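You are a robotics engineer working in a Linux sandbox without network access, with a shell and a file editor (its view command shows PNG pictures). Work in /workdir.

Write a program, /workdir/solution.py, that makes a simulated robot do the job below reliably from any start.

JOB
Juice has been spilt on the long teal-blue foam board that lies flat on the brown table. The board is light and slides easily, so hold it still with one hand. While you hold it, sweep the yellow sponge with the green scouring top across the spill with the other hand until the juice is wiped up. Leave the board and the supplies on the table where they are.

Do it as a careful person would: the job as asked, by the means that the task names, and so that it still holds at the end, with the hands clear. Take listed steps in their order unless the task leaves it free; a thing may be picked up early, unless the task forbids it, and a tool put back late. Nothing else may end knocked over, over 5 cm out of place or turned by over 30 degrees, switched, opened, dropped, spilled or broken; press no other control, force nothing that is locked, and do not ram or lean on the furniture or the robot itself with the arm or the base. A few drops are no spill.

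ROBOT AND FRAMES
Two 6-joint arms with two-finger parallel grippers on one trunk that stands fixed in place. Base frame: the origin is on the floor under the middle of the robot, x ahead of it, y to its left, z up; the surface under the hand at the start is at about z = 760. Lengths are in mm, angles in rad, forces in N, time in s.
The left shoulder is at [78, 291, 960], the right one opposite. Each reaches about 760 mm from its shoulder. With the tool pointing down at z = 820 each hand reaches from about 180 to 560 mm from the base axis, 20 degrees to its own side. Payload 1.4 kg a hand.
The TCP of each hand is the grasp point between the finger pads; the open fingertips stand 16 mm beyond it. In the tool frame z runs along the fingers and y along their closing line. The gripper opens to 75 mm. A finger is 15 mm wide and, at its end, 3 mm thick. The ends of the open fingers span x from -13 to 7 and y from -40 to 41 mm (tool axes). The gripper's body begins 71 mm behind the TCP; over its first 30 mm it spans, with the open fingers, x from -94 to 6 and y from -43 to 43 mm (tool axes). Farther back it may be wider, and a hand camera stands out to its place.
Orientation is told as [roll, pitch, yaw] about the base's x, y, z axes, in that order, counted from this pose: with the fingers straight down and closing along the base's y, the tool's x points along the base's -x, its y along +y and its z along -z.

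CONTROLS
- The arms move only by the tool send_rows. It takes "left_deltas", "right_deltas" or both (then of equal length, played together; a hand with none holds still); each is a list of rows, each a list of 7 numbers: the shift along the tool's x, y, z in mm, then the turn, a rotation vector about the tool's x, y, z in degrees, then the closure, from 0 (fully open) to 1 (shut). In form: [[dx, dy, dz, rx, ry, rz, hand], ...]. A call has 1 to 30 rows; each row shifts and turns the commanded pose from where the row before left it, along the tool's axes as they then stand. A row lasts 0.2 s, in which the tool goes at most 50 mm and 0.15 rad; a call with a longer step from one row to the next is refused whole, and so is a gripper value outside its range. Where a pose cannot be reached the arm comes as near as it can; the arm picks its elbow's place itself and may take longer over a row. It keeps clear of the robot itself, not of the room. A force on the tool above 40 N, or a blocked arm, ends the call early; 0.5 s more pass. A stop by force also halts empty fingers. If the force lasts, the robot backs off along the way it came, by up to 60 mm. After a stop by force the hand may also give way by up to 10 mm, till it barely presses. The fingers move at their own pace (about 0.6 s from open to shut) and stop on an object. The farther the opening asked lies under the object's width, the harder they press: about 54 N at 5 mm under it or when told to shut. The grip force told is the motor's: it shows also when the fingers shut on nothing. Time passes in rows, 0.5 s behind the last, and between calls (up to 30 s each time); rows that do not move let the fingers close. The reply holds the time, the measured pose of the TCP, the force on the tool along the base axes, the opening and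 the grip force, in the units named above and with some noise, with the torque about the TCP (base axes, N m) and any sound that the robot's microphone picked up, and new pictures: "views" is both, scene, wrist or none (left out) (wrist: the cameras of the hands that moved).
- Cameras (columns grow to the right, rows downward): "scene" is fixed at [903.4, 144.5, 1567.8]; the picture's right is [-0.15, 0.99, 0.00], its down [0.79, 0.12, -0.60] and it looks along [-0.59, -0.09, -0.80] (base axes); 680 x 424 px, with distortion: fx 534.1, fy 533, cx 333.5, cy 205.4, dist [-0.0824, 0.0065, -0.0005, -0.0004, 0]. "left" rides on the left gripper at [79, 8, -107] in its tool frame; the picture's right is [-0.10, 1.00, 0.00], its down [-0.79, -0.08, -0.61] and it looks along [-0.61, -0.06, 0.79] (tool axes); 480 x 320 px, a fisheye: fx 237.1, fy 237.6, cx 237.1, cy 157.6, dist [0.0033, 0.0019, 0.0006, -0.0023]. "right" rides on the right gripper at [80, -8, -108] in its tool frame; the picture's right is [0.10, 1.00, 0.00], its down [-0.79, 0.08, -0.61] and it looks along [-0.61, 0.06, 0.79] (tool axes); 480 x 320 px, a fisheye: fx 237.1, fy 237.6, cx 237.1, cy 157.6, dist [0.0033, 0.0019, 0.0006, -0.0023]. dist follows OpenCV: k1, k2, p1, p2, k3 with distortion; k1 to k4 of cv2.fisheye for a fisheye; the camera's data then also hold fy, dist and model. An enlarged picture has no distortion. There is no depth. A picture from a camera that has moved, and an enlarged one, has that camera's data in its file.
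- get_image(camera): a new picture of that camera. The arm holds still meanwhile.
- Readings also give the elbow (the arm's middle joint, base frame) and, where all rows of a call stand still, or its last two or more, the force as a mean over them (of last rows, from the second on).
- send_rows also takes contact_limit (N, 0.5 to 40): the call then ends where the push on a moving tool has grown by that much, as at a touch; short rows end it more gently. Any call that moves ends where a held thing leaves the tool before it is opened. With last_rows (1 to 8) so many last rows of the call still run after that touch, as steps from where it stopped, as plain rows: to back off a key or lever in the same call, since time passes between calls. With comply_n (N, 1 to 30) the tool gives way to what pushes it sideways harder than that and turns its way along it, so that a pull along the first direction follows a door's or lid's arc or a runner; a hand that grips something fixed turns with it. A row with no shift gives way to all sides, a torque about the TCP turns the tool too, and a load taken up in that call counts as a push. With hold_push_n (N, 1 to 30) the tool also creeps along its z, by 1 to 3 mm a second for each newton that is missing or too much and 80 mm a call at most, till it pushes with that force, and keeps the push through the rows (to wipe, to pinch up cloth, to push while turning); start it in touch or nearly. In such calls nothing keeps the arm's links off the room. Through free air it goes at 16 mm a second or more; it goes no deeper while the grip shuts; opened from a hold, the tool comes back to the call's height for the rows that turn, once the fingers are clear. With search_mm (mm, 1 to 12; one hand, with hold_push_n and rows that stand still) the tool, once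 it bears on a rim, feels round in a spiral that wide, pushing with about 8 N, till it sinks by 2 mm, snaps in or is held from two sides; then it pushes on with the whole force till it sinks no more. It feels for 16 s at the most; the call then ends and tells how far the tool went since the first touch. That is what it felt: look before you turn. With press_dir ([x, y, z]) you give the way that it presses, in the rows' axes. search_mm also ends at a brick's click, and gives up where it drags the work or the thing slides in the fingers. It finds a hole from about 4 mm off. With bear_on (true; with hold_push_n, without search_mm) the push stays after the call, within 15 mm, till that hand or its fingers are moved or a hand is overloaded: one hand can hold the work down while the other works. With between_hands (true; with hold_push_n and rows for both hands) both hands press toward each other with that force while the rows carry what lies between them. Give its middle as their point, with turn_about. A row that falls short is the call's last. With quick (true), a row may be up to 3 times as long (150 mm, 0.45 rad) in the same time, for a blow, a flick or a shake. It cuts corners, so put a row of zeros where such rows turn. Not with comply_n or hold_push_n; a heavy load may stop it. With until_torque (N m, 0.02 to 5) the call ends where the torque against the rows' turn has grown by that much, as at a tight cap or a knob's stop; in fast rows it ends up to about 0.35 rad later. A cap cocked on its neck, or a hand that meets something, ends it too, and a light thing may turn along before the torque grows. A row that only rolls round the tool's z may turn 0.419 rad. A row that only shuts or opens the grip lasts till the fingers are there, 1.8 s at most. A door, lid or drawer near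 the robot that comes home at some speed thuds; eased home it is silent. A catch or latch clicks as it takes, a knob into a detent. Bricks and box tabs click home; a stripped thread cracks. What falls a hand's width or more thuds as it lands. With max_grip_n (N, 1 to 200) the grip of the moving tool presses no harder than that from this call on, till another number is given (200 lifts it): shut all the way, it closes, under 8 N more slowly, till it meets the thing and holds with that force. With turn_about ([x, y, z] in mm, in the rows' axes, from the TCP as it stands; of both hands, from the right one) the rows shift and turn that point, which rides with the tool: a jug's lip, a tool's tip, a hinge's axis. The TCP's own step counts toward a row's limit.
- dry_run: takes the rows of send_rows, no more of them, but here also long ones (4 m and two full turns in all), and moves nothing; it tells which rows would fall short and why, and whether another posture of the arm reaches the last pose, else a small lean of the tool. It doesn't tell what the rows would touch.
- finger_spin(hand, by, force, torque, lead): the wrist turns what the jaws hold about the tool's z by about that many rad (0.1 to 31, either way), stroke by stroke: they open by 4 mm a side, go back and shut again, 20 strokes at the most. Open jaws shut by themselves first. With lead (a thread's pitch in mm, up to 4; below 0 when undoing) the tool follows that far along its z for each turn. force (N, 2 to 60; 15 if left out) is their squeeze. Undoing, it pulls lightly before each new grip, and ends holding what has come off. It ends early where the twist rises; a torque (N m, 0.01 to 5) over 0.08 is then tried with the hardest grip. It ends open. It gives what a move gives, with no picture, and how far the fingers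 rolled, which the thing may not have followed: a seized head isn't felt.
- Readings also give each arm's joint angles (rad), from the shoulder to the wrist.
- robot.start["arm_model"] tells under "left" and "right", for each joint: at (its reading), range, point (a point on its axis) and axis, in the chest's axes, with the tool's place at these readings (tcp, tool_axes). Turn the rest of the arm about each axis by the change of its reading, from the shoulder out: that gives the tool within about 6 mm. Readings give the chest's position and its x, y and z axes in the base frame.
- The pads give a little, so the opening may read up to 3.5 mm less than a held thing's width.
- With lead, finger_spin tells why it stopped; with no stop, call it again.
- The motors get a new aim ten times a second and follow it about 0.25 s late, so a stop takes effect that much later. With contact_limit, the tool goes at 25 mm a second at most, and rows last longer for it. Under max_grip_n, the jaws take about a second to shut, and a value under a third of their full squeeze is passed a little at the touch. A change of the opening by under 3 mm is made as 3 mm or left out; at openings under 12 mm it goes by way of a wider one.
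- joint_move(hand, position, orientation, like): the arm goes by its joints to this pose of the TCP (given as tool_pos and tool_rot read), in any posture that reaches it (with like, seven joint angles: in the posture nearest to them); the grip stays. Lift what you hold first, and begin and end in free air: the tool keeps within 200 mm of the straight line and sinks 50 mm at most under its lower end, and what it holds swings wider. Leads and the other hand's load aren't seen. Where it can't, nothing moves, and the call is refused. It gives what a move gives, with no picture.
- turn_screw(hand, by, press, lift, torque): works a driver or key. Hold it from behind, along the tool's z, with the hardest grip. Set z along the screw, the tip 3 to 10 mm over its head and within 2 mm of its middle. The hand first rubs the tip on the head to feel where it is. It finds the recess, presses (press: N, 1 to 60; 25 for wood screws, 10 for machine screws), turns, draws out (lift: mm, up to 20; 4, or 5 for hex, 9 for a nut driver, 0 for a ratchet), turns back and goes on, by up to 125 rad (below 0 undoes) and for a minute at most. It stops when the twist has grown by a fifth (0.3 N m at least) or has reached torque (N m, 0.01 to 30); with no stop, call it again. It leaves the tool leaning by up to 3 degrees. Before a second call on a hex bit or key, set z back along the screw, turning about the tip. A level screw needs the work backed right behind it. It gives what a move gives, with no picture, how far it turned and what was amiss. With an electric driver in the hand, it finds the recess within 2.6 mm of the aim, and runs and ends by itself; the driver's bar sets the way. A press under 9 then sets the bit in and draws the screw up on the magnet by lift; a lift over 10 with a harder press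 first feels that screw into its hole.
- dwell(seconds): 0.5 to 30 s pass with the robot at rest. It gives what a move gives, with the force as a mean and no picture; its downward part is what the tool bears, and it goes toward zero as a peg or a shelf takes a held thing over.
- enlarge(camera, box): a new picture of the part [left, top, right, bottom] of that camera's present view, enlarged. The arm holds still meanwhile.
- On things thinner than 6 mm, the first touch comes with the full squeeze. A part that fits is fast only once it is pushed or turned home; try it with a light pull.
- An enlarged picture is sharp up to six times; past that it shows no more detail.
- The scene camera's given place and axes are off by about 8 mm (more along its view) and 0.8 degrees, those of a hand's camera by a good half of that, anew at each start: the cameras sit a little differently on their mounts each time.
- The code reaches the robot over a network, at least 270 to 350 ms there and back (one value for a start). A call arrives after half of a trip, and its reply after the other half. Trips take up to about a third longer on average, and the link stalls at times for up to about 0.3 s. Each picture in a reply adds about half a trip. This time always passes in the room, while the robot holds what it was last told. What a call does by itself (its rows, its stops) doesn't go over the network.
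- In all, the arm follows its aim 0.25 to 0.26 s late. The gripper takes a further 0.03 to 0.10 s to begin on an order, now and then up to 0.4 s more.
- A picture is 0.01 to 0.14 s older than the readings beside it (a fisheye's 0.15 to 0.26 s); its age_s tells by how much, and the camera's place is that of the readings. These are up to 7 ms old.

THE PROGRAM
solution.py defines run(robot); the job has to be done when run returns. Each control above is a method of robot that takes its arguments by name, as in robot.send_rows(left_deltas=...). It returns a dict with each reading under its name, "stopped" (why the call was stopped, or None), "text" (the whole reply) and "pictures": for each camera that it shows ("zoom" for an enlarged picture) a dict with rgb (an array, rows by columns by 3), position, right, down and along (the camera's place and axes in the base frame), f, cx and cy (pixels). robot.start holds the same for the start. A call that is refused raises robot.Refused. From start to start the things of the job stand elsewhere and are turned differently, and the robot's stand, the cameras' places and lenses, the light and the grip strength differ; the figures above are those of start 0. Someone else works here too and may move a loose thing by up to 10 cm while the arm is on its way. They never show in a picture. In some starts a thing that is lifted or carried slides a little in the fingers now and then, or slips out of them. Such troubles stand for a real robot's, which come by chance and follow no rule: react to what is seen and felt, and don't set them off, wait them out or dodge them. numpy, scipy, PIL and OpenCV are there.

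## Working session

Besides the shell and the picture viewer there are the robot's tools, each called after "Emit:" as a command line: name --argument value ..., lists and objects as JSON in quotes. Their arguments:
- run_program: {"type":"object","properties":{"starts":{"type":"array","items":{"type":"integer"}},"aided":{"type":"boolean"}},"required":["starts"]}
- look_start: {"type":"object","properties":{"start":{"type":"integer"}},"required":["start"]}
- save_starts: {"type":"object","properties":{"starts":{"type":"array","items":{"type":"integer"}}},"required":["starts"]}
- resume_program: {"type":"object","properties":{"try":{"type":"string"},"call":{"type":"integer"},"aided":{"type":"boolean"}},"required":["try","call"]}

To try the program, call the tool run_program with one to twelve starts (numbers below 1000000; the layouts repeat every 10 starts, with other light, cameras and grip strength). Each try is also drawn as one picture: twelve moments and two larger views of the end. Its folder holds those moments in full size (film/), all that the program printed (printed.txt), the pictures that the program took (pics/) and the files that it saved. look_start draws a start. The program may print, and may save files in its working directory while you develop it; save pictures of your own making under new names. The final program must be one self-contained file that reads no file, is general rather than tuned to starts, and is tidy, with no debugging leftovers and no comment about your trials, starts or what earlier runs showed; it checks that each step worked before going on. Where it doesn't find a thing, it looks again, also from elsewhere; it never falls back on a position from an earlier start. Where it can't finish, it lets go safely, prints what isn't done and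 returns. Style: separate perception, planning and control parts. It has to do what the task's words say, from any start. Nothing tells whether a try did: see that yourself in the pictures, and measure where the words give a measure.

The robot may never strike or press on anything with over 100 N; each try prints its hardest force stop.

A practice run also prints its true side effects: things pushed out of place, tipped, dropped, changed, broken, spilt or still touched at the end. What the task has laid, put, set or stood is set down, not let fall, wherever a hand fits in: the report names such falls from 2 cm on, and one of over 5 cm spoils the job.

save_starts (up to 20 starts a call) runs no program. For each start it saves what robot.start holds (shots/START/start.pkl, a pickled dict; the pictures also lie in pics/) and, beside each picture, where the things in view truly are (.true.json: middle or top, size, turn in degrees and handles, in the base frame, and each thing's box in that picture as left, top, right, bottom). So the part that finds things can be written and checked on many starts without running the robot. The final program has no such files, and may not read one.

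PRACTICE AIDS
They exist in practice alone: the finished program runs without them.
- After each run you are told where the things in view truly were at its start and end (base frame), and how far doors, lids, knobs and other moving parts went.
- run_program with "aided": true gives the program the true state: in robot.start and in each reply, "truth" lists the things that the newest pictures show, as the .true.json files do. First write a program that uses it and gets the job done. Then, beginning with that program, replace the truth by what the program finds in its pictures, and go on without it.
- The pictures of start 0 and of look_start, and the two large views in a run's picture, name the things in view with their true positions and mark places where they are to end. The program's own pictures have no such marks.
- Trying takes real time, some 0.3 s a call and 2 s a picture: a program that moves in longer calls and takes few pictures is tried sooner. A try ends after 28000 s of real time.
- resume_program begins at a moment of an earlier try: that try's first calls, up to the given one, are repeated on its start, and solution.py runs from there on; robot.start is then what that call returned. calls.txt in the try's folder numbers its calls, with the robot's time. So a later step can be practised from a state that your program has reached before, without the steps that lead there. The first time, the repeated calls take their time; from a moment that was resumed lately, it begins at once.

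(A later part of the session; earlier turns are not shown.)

```bash
cd /workdir; diff my/main_v10.py my/main.py; awk 'length>120' my/main.py | wc -l; wc -l my/main.py
```

```text
21a22
> BOARD_COLOUR = np.array([0.33, 1.0, 1.205])  # red, green and blue, as a hand's camera sees them without a colour cast
202a204
>         self.gains = np.ones(3, np.float32)       # for red, green and blue, to undo the colour cast
213c215
<         self.colours = cv2.GaussianBlur(picture["rgb"].astype(np.float32), (0, 0), 0.8) + 1.0
---
>         self.raw_colours = cv2.GaussianBlur(picture["rgb"].astype(np.float32), (0, 0), 0.8) + 1.0
224a227,230
>     @property
>     def colours(self):
>         return self.raw_colours * self.calibration.gains
> 
419a426,428
>     for view, _ in edges:
>         if view.joints is not None:
>             balance_colours(view, board)
427a437,445
> def balance_colours(view, board):
>     """Set the camera's gains so that the board shows in its own colour."""
>     colours = view.plan_view(board_grid(board), BOARD_Z)
>     teal = is_teal(colours)
>     if teal.mean() > 0.1:
>         seen = np.median(colours[teal], axis=0)
>         view.calibration.gains *= BOARD_COLOUR * seen[1] / seen
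> 
> 
1050c1068,1071
<         """Bring the open fingers to this height and centre them on the sponge by the hand's camera."""
---
>         """Bring the open fingers to this height and centre them on the sponge by the hand's camera.
> 
>         Joints with friction follow small corrections poorly, so each further one may miss by a little more.
>         """
1052c1073
<         for _ in range(6):
---
>         for slack in 0.25 * np.arange(6):
1060c1081
<             if abs(aside) < tolerance:
---
>             if abs(aside) < tolerance + slack:
0
1186 my/main.py
```

```bash
cd /workdir; cat my/main.py
```

```text
"""Wipe a juice spill off a foam board: one hand holds the board down, the other works the sponge.

Lengths are in mm. A pose is [x, y, z, heading, tilt, roll], its angles in degrees: the
heading turns the hand about the vertical, the tilt points the fingers forward along the
heading, and the roll leans the hand sideways about the heading.
"""

from dataclasses import dataclass, replace
from itertools import product

import cv2
import numpy as np
from scipy.optimize import least_squares
from scipy.sparse import coo_matrix
from scipy.sparse.csgraph import dijkstra
from scipy.spatial import cKDTree
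from scipy.spatial.transform import Rotation

TABLE_Z = 760.0
BOARD_Z = TABLE_Z + 5.0
BOARD_SIZE = np.array([600.0, 220.0])
BOARD_COLOUR = np.array([0.33, 1.0, 1.205])  # red, green and blue, as a hand's camera sees them without a colour cast
SPONGE_SIZE = np.array([93.0, 63.0])
SPONGE_HEIGHT = 34.0
SPONGE_CORNER = 8.0     # radius
SCOURER_THICKNESS = 6.0
FINGERTIPS = np.array([[x, y, 16.0] for x in (-13.0, 7.0) for y in (-39.0, 39.0)])
OPEN_TIPS = np.array([[5.0, -39.3, 14.5], [5.0, 39.3, 14.5]])  # the corners that a hand's camera sees
FINGERS_DOWN = np.diag([-1.0, 1.0, -1.0])
OPEN, SHUT = 0.0, 1.0


class Mishap(Exception):
    """A step did not work; it may be tried again."""


class GiveUp(Exception):
    """The job cannot be finished."""


# ----------------------------------------------------------------------------- geometry

def direction(heading):
    return np.array([np.cos(np.radians(heading)), np.sin(np.radians(heading))])


def heading_of(vector):
    return np.degrees(np.arctan2(vector[1], vector[0]))


def half_turn(angle):
    """The same line's direction, between -90 and 90 degrees."""
    return (angle + 90.0) % 180.0 - 90.0


def turn_matrix(rotation_vector):
    return Rotation.from_rotvec(rotation_vector).as_matrix()


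def tool_axes(poses):
    """The tool's x, y and z axes, as columns, for one pose or many."""
    angles = np.asarray(poses, float)[..., [3, 5, 4]] * [1, 1, -1]
    return Rotation.from_euler("ZXY", angles, degrees=True).as_matrix() @ FINGERS_DOWN


def make_pose(place, z, heading, tilt, roll=0.0):
    return np.array([place[0], place[1], z, heading, tilt, roll], float)


def raised(pose, by):
    return pose + [0, 0, by, 0, 0, 0]


def tip_drop(pose):
    """How far the lowest fingertip lies under the TCP."""
    return -(FINGERTIPS @ tool_axes(pose)[2]).min()


def drawn_back(pose, z, upright=False):
    """The pose drawn back, along the fingers or else upright, till no fingertip is under this height."""
    way = tool_axes(pose * [1, 1, 1, 1, not upright, 1])[:, 2]
    return np.r_[pose[:3] + max(0.0, z + tip_drop(pose) - pose[2]) * way / way[2], pose[3:]]


def interpolate(start, end, step, turn=6.0):
    """Evenly spaced poses after start, up to and including end."""
    change = end - start
    count = int(np.ceil(max(1.0, np.linalg.norm(change[:3]) / step, np.linalg.norm(change[3:]) / turn)))
    return start + np.outer(np.arange(1, count + 1) / count, change)


@dataclass
class Patch:
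    """A level rectangle; its heading runs along the first of its two sizes."""
    centre: np.ndarray
    heading: float
    size: np.ndarray

    @classmethod
    def around(cls, points):
        centre, size, angle = cv2.minAreaRect(np.asarray(points, np.float32))
        if size[0] < size[1]:
            size, angle = size[::-1], angle + 90.0
        return cls(np.array(centre), half_turn(angle), np.array(size))

    @property
    def axes(self):
        return np.array([direction(self.heading), direction(self.heading + 90.0)])

    def to_local(self, points):
        return (points - self.centre) @ self.axes.T

    def to_world(self, local):
        return self.centre + np.asarray(local) @ self.axes

    def outside(self, points):
        """How far points lie outside the rectangle; negative inside."""
        return (np.abs(self.to_local(points)) - self.size / 2).max(axis=-1)

    def facing(self, heading):
        """The same rectangle, its heading given as the one of the two that is nearer to this one."""
        return replace(self, heading=heading + half_turn(self.heading - heading))

    def matches(self, other, distance, angle):
        return (np.linalg.norm(self.centre - other.centre) < distance
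                and abs(half_turn(self.heading - other.heading)) < angle)


@dataclass
class Sponge(Patch):
    """The sponge's green top, at the height that it was seen at."""
    top: float = TABLE_Z + SPONGE_HEIGHT

    @property
    def bottom(self):
        return self.top - SPONGE_HEIGHT


class Kinematics:
    """Forward and inverse kinematics of one arm, for many postures at once."""

    ELBOW, WRIST_PITCH, WRIST_YAW = 2, 3, 4

    def __init__(self, model, chest):
        self.moving = [i for i, axis in enumerate(model["axis"]) if any(axis)]
        self.rest = np.array(model["at"])[self.moving]
        self.limits = np.array(model["range"])[self.moving].T
        self.points = np.array(model["point"])[self.moving] + chest
        self.spindles = np.array(model["axis"])[self.moving]
        self.spindles /= np.linalg.norm(self.spindles, axis=1, keepdims=True)
        self.tcp = np.array(model["tcp"]) + chest
        self.axes = Rotation.from_matrix(np.transpose(model["tool_axes"])).as_matrix()

    def forward(self, joints):
        """The TCP, the tool's axes, and each joint's place and axis."""
        joints = np.atleast_2d(joints)
        turn = np.tile(np.eye(3), (len(joints), 1, 1))
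        shift = np.zeros((len(joints), 3))
        points, spindles = [], []
        for point, spindle, angle in zip(self.points, self.spindles, (joints - self.rest).T):
            points.append(turn @ point + shift)
            spindles.append(turn @ spindle)
            turn = turn @ turn_matrix(np.outer(angle, spindle))
            shift = points[-1] - turn @ point
        return turn @ self.tcp + shift, turn @ self.axes, np.stack(points, 1), np.stack(spindles, 1)

    def inverse(self, poses):
        """Joint angles nearest to the poses, and whether each pose is reached with room to spare."""
        poses = np.atleast_2d(poses)
        goal_axes = tool_axes(poses)
        joints = np.tile([0.4, 0.6, 1.5, 0.6, 1.57, 0.0], (len(poses), 1))
        lever = 200.0
        unsolved = np.ones(len(poses), bool)
        for _ in range(25):
            tcp, axes, points, spindles = self.forward(joints[unsolved])
            twist = Rotation.from_matrix(goal_axes[unsolved] @ axes.transpose(0, 2, 1)).as_rotvec()
            error = np.hstack([poses[unsolved, :3] - tcp, lever * twist])
            jacobian = np.concatenate([np.cross(spindles, tcp[:, None] - points), lever * spindles], axis=2)
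            normal = jacobian @ jacobian.transpose(0, 2, 1) + 50.0 * np.eye(6)
            step = np.linalg.solve(normal, jacobian @ error[..., None])[..., 0]
            step /= np.maximum(1.0, np.abs(step).max(axis=1, keepdims=True) / 0.4)
            joints[unsolved] = np.clip(joints[unsolved] + step, *self.limits)
            unsolved[unsolved.copy()] = np.abs(error).max(axis=1) > 0.3
            if not unsolved.any():
                break
        room = np.minimum(joints - self.limits[0], self.limits[1] - joints)
        return joints, ~unsolved & (room.min(axis=1) > 0.1) & (room[:, self.ELBOW] > 0.5)


# --------------------------------------------------------------------------- perception

class Calibration:
    """How a camera, and the arm that carries it, differ from their readings."""

    def __init__(self, kinematics=None):
        self.kinematics = kinematics
        degree = np.radians(1.0)
        if kinematics is None:
            self.spread = np.r_[[6.0] * 3, [0.6 * degree] * 3]
        else:
            self.spread = np.r_[3.0, 3.0, 5.0, [0.4 * degree] * 3, np.array([0.8, 0.8, 1.2, 1.5, 1.5, 2.2]) * degree]
        self.values = np.zeros(len(self.spread))  # camera shift, camera turn, joint offsets
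        self.fingertips = None                    # a view that showed them, and their pixels in it
        self.gains = np.ones(3, np.float32)       # for red, green and blue, to undo the colour cast

    @property
    def joint_offsets(self):
        return self.values[6:]


class View:
    """A picture with the model of the camera that took it."""

    def __init__(self, picture, calibration, joints=None):
        self.raw_colours = cv2.GaussianBlur(picture["rgb"].astype(np.float32), (0, 0), 0.8) + 1.0
        self.calibration, self.joints = calibration, joints
        self.origin = np.array(picture["position"], float)
        self.axes = np.column_stack([picture["right"], picture["down"], picture["along"]])
        self.focal = np.array([picture["f"], picture.get("fy", picture["f"])])
        self.middle = np.array([picture["cx"], picture["cy"]])
        self.fisheye = picture.get("model") == "fisheye"
        dist = list(picture.get("dist", [0.0, 0.0]))
        self.lens = (dist if self.fisheye else dist[:2])[::-1] + [1.0]
        if joints is not None:
            self.tcp, self.tool = (part[0] for part in calibration.kinematics.forward(joints)[:2])

    @property
    def colours(self):
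        return self.raw_colours * self.calibration.gains

    def camera(self):
        """The camera's calibrated place and axes."""
        values = self.calibration.values
        origin, axes = self.origin + self.axes @ values[:3], self.axes @ turn_matrix(values[3:6])
        if self.joints is None:
            return origin, axes
        tcp, tool, _, _ = self.calibration.kinematics.forward(self.joints + values[6:])
        turn = tool[0] @ self.tool.T
        return tcp[0] + turn @ (origin - self.tcp), turn @ axes

    def open_fingertips(self):
        """The pixels at which the ends of the two open fingers should show."""
        values = self.calibration.values
        tips = (self.tcp + OPEN_TIPS @ self.tool.T - self.origin) @ self.axes
        return self.pixels_of((tips - values[:3]) @ turn_matrix(values[3:6]))

    def rays(self, pixels):
        """Unit sight lines through the pixels, in the camera's axes."""
        flat = (np.asarray(pixels, float) - self.middle) / self.focal
        seen = np.linalg.norm(flat, axis=1) + 1e-9
        ideal = seen
        for _ in range(6):
            ideal = seen / np.polyval(self.lens, ideal ** 2)
        angle = ideal if self.fisheye else np.arctan(ideal)
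        return np.column_stack([flat * (np.sin(angle) / seen)[:, None], np.cos(angle)])

    def cast(self, rays, z):
        """Where the sight lines meet a level plane, and how many mm a pixel spans there."""
        origin, axes = self.camera()
        lines = rays @ axes.T
        steepness = np.maximum(-lines[:, 2], 0.02)
        reach = (origin[2] - z) / steepness
        return origin[:2] + lines[:, :2] * reach[:, None], reach / (self.focal[0] * np.sqrt(steepness))

    def pixels_of(self, local):
        """The pixels of points given in the camera's axes."""
        radius = np.linalg.norm(local[..., :2], axis=-1) + 1e-9
        angle = np.minimum(np.arctan2(radius, local[..., 2]), 1.3)
        ideal = angle if self.fisheye else np.minimum(np.tan(angle), 1.5)
        scale = ideal * np.polyval(self.lens, ideal ** 2) / radius
        return local[..., :2] * scale[..., None] * self.focal + self.middle

    def plan_view(self, grid, z):
        """The colours seen at a grid of places on a level plane; black where out of sight."""
        origin, axes = self.camera()
        points = np.concatenate([grid, np.full(grid.shape[:-1] + (1,), z)], axis=-1)
        pixels = self.pixels_of((points - origin) @ axes).astype(np.float32)
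        return cv2.remap(self.colours, pixels, None, cv2.INTER_LINEAR, borderValue=(1, 1, 1))


def channels(colours):
    return np.moveaxis(colours, -1, 0)


def is_teal(colours):
    red, green, blue = channels(colours)
    return (red < 0.55 * blue) & (green > 0.65 * blue) & (green < 1.1 * blue) & (blue > 70)


def is_green(colours):
    """Pale green counts too: the scourer washes out when it is seen at a flat angle."""
    red, green, blue = channels(colours)
    return (1.82 * green > red + blue) & (green > 1.03 * np.maximum(red, blue) + 3)


def is_yellow(colours):
    """Olive counts too: the foam takes that colour in the light off the board."""
    red, green, blue = channels(colours)
    return (green > 0.72 * red) & (red > 0.6 * green) & (red > 1.2 * blue) & (blue < 0.65 * green) & (green > 20)


def is_juice(colours, board_colours):
    """Redder and less blue than the bare board round it; shade only darkens and glare only brightens."""
    red, green, blue = channels(colours)
    bare_red, bare_green, bare_blue = channels(board_colours)
    return ((red > bare_red + 0.16 * bare_blue) & (blue < 0.9 * bare_blue) & (green > 0.66 * bare_green)
            & (blue > 0.58 * green))


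def is_table(colours):
    red, green, blue = channels(colours)
    return ((red > 1.15 * green) & (red < 2.0 * green) & (red > 30)
            & (green > 0.95 * blue) & (green < 1.65 * blue))


def opened(mask, size):
    disc = cv2.getStructuringElement(cv2.MORPH_ELLIPSE, (size, size))
    return cv2.morphologyEx(mask.astype(np.uint8), cv2.MORPH_OPEN, disc) > 0


def grown(mask, size):
    return cv2.dilate(mask.astype(np.uint8), cv2.getStructuringElement(cv2.MORPH_ELLIPSE, (size, size))) > 0


def blobs(mask, least):
    """The mask's connected parts with at least so many pixels, the largest first."""
    count, labels, stats, _ = cv2.connectedComponentsWithStats(mask.astype(np.uint8), connectivity=4)
    areas = stats[:, cv2.CC_STAT_AREA]
    return [labels == i for i in sorted(range(1, count), key=lambda i: -areas[i]) if areas[i] >= least]


def outline(mask):
    contours, _ = cv2.findContours(mask.astype(np.uint8), cv2.RETR_EXTERNAL, cv2.CHAIN_APPROX_NONE)
    return max(contours, key=len)[:, 0]


def damped(misses, tolerance):
    """Residuals for a fit in which misses far beyond the tolerance count for little."""
    return 0.5 * np.sign(misses) * np.sqrt(np.log1p((misses / tolerance) ** 2))


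def surface_z(board, place):
    return BOARD_Z if board.outside(place) < 0 else TABLE_Z


def within_reach(places):
    return (places[..., 0] > 130) & (places[..., 0] < 800) & (np.abs(places[..., 1]) < 680)


def board_edges(view):
    """Sight lines to the outline of the board, or None where it is not in the picture."""
    red, green, blue = channels(view.colours)
    tealness = (green + blue) / 2 - red
    for blob in blobs(opened(is_teal(view.colours), 3), 2500):
        places, _ = view.cast(view.rays(outline(blob)), BOARD_Z)
        if within_reach(places).mean() < 0.8:
            continue
        level = tealness / np.median(tealness[blob])
        pixels = outline(blobs(grown(blob, 5) & (level > 0.5), 1)[0])
        pixels = pixels[((pixels > 3) & (pixels < np.array(level.shape[::-1]) - 4)).all(axis=1)]
        at = pixels[:, 1], pixels[:, 0]
        slope = np.column_stack([g[at] for g in np.gradient(level)[::-1]])
< truncated lines 363-877 >
...lf.home = None          # where the sponge was first taken from
        self.sponge_out = False
        self.grip_height = 0.0    # of the TCP over the held sponge's bottom

    def do(self):
        for _ in range(self.ATTEMPTS):
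            try:
                if self.spot is None:
                    self.survey()
                if self.spill is not None:
                    self.hold_board()
                    self.take_sponge()
                    self.wipe()
                if self.sponge_out:
                    self.take_sponge()
                    self.return_sponge()
                self.inspect()
                if self.spill is None:
                    return
            except Mishap as mishap:
                print(f"Trying again: {mishap}")
                if not self.sponge_is_held():
                    self.let_go()
        raise GiveUp("the sponge is not back in its place" if self.sponge_out and self.spill is None
                     else "the juice is not seen to be wiped up")

    def rows_to(self, goal):
        """Rows that take the wiping hand round the things on the table to the goal."""
        arm = self.wiper
        return arm.rows_through(route(arm.kinematics, self.ground, arm.pose, goal))

    # Looking

    def survey(self):
        """Find the board and the spill, and bring each hand over its part of the board."""
        self.lift_hands(BOARD_Z + 100)
        views = self.survey_views
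        board = find_board(views)
        for place in ([290.0, 0.0], [340.0, 120.0], [340.0, -120.0]):
            if board is not None:
                break
            moves = {arm: arm.rows_through([make_pose(np.add(place, [0, arm.side * 150]), TABLE_Z + 290, 0, 0)])
                     for arm in self.body.arms.values()}
            views = list(self.body.play(moves, views="both").values())
            board = find_board(views)
        if board is None:
            raise GiveUp("the board was not found, so nothing is wiped")
        self.board = board
        sightings = [find_sponge(view, board) for view in views]
        self.sponge = max(sightings, key=lambda item: (item[1], item[0] is not None))[0] or self.sponge
        spill = find_spill([view for view in views if view.joints is not None], board)
        if spill is not None and self.wiper.side * board.to_local(spill.centre)[0] < 0:
            self.wiper, self.holder = self.holder, self.wiper
        guesses = [Patch(board.to_world([self.wiper.side * along * board.size[0], 0]), board.heading, np.zeros(2))
                   for along in (0.1, 0.35, -0.15)]
        for guess in guesses if spill is None else [spill] + guesses:
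            over = raised(hold_pose(self.board, guess, self.holder.side), 90)
            look = board_look_pose(self.wiper.kinematics, guess.centre, 128, 0.0)
            moves = {self.holder: self.holder.rows_through([over]),
                     self.wiper: self.wiper.rows_still(2) + self.wiper.rows_through([look])}
            if self.study_board(self.body.play(moves, views="both")) and self.spill is not None:
                return
        raise GiveUp("no juice was found on the board, so nothing is wiped")

    def study_board(self, views):
        """Take the board's place and the spill from new views, and tell whether the board was made out.

        The arms can hide much of it from the scene camera; the hands' views then have to do.
        """
        board = find_board(views.values()) or find_board(view for name, view in views.items() if name != "scene")
        if board is None:
            return False
        self.board = board
        self.spill = find_spill([views[self.wiper.name]], board)
        self.spot = self.spill or self.spot
        self.map_table(views[self.wiper.name])
        self.wiper.anchor()
        return True

    def map_table(self, view):
        self.ground = Ground(view, self.table_views, self.board, self.holder.pose)
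        self.table_views.append(view)

    def check_board(self):
        """Make sure that the spill, and so the board, is still where it was seen; if not, survey anew."""
        view = self.body.picture(self.wiper.name)
        spill = find_spill([view], self.board)
        if spill is None or not spill.matches(self.spill, 15, 90):
            self.spot = self.spill = None
            self.survey_views = [view, self.body.picture("scene")]
            raise Mishap("the board has been moved")
        self.spot = self.spill = spill

    def inspect(self):
        """Look at the wiped part of the board again, if need be from a second place."""
        for behind, tilt in ((60, 10.0), (128, 0.0)):
            pose = board_look_pose(self.wiper.kinematics, self.spot.centre, behind, tilt)
            if self.study_board(self.body.play({self.wiper: self.rows_to(pose)}, views="both")):
                return
        raise Mishap("the board cannot be made out")

    def look_for_sponge(self, aside):
        """Find the sponge from above, where it was last seen or else across the table, and map what stands round it."""
        arm = self.wiper
        places = [np.array([x, arm.side * y]) for x, y in self.SEARCH]
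        if self.sponge is not None:
            places.insert(0, self.sponge.centre + [0.0, aside])
        for _ in range(7):
            if not places:
                break
            pose = table_look_pose(arm.kinematics, self.ground, places.pop(0))
            view = self.body.play({arm: self.rows_to(pose)}, views="wrist")[arm.name]
            arm.anchor()
            self.map_table(view)
            sponge, whole = find_sponge(view, self.board)
            if whole:
                self.sponge = sponge if self.sponge is None else sponge.facing(self.sponge.heading)
                return
            if sponge is not None:
                places.insert(0, sponge.centre)
        raise GiveUp("the sponge was not found lying flat")

    # Holding the board

    def board_is_held(self):
        """Whether the holding hand presses on the board, well inside its edges and clear of the strokes."""
        tips = self.holder.measured()
        along = self.holder.side * (self.board.to_local(tips[:2]) - self.board.to_local(self.spot.centre))[0]
        return (self.holder.pressing and abs(tips[2] - self.hold[2]) < 18
                and self.board.outside(tips[:2]) < -45 and along > self.spot.size[0] / 2 + OVERRUN + 140)

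    def hold_board(self):
        """Press the board to the table with the open fingertips, and keep the push."""
        arm = self.holder
        for _ in range(4):
            if self.hold is not None and self.board_is_held():
                return
            self.hold = hold_pose(self.board, self.spot, arm.side)
            arm.anchor()
            self.body.play({arm: arm.rows_up_to(self.hold[2] + 40) + arm.rows_through([raised(self.hold, 25)], 20)
                            + arm.rows_through([raised(self.hold, -4)], 6)})
            self.body.play({arm: arm.rows_still(8)}, hold_push_n=self.HOLD_FORCE, bear_on=True)
            if self.home is None:
                self.check_board()
        raise GiveUp("the board could not be held, so it is not wiped")

    # The sponge

    def sponge_is_held(self):
        """Whether the fingers have it by its two sides; by an edge alone it squashes much further."""
        return self.wiper.closure == SHUT and 15 < self.wiper.gap < SPONGE_SIZE[1] + 3

    def check_grip(self):
        if not self.sponge_is_held():
            raise Mishap("the sponge is not firmly in the fingers")

    def plan_for_sponge(self):
        """Find the sponge and plan its trip; where no grip seems to have room, look again from either side."""
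        strokes = None if self.spill is None else stroke_places(self.spill, self.board, self.wiper.side)
        for aside in (0.0, 70.0, -70.0):
            self.look_for_sponge(aside)
            plan = plan_trip(self.wiper.kinematics, self.ground, self.sponge, self.home, strokes)
            if plan is not None:
                return plan
        raise GiveUp("the sponge lies where it cannot be gripped for the job")

    def take_sponge(self):
        """Grip the sponge by its long sides, unless it is held already."""
        if self.sponge_is_held():
            return
        plan = self.plan_for_sponge()
        self.body.play({self.wiper: self.rows_to(plan.take.pose(self.sponge, HOVER))})
        for height, tolerance in self.STAGES:
            self.line_up(plan.take, height, tolerance)
        self.close_on_sponge(plan.take)
        self.plan, self.home, self.sponge_out = plan, self.home or self.sponge, True

    def close_on_sponge(self, grip):
        """Shut the fingers; a sponge that squashes too far is caught too high up, and is gripped again deeper."""
        arm = self.wiper
        for deeper in (0.0, 2.5, 5.0):
            if arm.closure == SHUT:
                self.body.play({arm: arm.rows_still(4, OPEN)})
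            self.line_up(replace(grip, depth=grip.depth + deeper), -np.inf, 6.0)
            self.body.play({arm: arm.rows_still(3, SHUT)}, max_grip_n=self.GRIP_FORCE)
            self.grip_height = arm.measured()[2] - self.sponge.bottom
            if arm.gap >= self.FULL_GRIP:
                break
        self.check_grip()

    def line_up(self, grip, height, tolerance):
        """Bring the open fingers to this height and centre them on the sponge by the hand's camera.

        Joints with friction follow small corrections poorly, so each further one may miss by a little more.
        """
        arm = self.wiper
        for slack in 0.25 * np.arange(6):
            rows = arm.rows_through([grip.pose(self.sponge, height)], 10)
            self.track_sponge(self.body.play({arm: rows}, views="wrist")[arm.name], height < HOVER)
            pose = arm.measured()
            if height < 0 and pose[2] - arm.pose[2] > 7:
                raise Mishap("a finger came down on top of the sponge")
            arm.anchor()
            aside = (grip.pose(self.sponge, height) - pose)[:3] @ tool_axes(pose)[:, 1]
            if abs(aside) < tolerance + slack:
                return
        raise Mishap("the fingers could not be centred on the sponge")

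    def track_sponge(self, view, close):
        """Take the sponge's place from this view; from close by, a part of it in line with its known place will do."""
        before = self.sponge
        seen, whole = find_sponge(view, self.board, before)
        if close and not whole and seen is not None and (np.abs(before.to_local(seen.centre)) < [28.0, 5.0]).all():
            return
        self.sponge = before if seen is None else seen.facing(before.heading)
        if not whole or not self.sponge.matches(before, 10 if close else 30, 12):
            raise Mishap("the sponge is no longer where it was seen")

    def carry(self, goal):
        """Take the sponge low over the table to just over the goal."""
        arm = self.wiper
        above = np.r_[goal[:2], goal[2] + CARRY_LIFT, goal[3:]]
        rows = arm.rows_at_ease()
        self.body.play({arm: rows + arm.rows_up_to(max(arm.pose[2] + CARRY_LIFT - 5, above[2])) + self.rows_to(above)})
        self.check_grip()

    def wipe(self):
        """Carry the sponge to the board and sweep it to and fro across the spill."""
        arm = self.wiper
        places = stroke_places(self.spill, self.board, arm.side)
        heading, grip = self.plan.wipe_heading, self.plan.take
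        strokes = stroke_poses(places, BOARD_Z + self.grip_height - PRESS_DEPTH, heading, grip)
        self.carry(make_pose(strokes[0], TABLE_Z + self.grip_height, heading, grip.tilt))
        self.hold_board()
        self.body.play({arm: arm.rows_through(strokes[:1], 10) + arm.rows_through(strokes[1:], 14)})
        self.check_grip()
        if not self.holder.pressing:
            raise Mishap("the hold on the board was lost")
        self.spill = None

    def return_sponge(self):
        """Set the sponge down where it lay, let go, and see that it is there."""
        arm, grip = self.wiper, self.plan.leave
        down = grip.pose(self.home)
        down[2] = self.home.bottom + self.grip_height
        self.carry(down)
        self.body.play({arm: arm.rows_through([raised(down, -6)], 7)})
        self.check_grip()
        self.sponge = replace(self.home, heading=self.home.heading + grip.skew)
        self.release(grip.upright)
        if not self.sponge.matches(self.home, 25, 20):
            raise Mishap("the sponge does not lie in its place")
        self.sponge_out = False

    def release(self, upright):
        """Let go and see the sponge lie flat; if it does not, it may cling to a finger, and is set down anew."""
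        arm = self.wiper
        down = arm.measured()
        for again in (False, True, True):
            if again:
                arm.anchor()
                self.body.play({arm: arm.rows_through([down], 10)})
                self.body.play({arm: arm.rows_still(3, SHUT)}, max_grip_n=self.GRIP_FORCE)
            view = self.body.play({arm: self.rows_out(upright)}, views="wrist")[arm.name]
            seen, whole = find_sponge(view, self.board, self.sponge)
            if whole:
                self.sponge = seen.facing(self.sponge.heading)
                return
        raise Mishap("the sponge is not seen lying flat")

    # Getting clear

    def rows_out(self, upright):
        """Rows that open the wiping hand where it is and draw it back till it is well over the sponge."""
        arm = self.wiper
        rows = arm.rows_at_ease() + arm.rows_still(5, OPEN)
        return rows + arm.rows_through([drawn_back(arm.pose, TABLE_Z + SPONGE_HEIGHT + HOVER, upright)], 12)

    def let_go(self):
        """Set down whatever is between the wiping hand's fingers, open them and draw them out."""
        arm = self.wiper
        if arm.closure == SHUT and self.sponge_out:
            pose = arm.measured()
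            self.sponge = Sponge(pose[:2], pose[3] - self.plan.take.flip, SPONGE_SIZE)
            if arm.gap > 3:
                down = np.r_[pose[:2], surface_z(self.board, pose[:2]) + self.grip_height - 6, pose[3:]]
                self.body.attempt({arm: arm.rows_at_ease() + arm.rows_through([down], 7)})
        self.body.attempt({arm: self.rows_out(self.plan is not None and self.plan.take.upright)})

    def clear_hands(self):
        """Let go of the sponge, if it is still held, and lift both hands off the work."""
        if self.wiper.closure == SHUT:
            self.let_go()
        self.lift_hands(BOARD_Z + 140)

    def lift_hands(self, z):
        for arm in self.body.arms.values():
            arm.anchor()
        self.body.attempt({arm: arm.rows_up_to(z) for arm in self.body.arms.values()})


def run(robot):
    job = Job(robot)
    try:
        job.do()
        print("The juice is wiped up and the sponge is back in its place.")
    except GiveUp as reason:
        print(f"Not done: {reason}.")
    finally:
        job.clear_hands()
```

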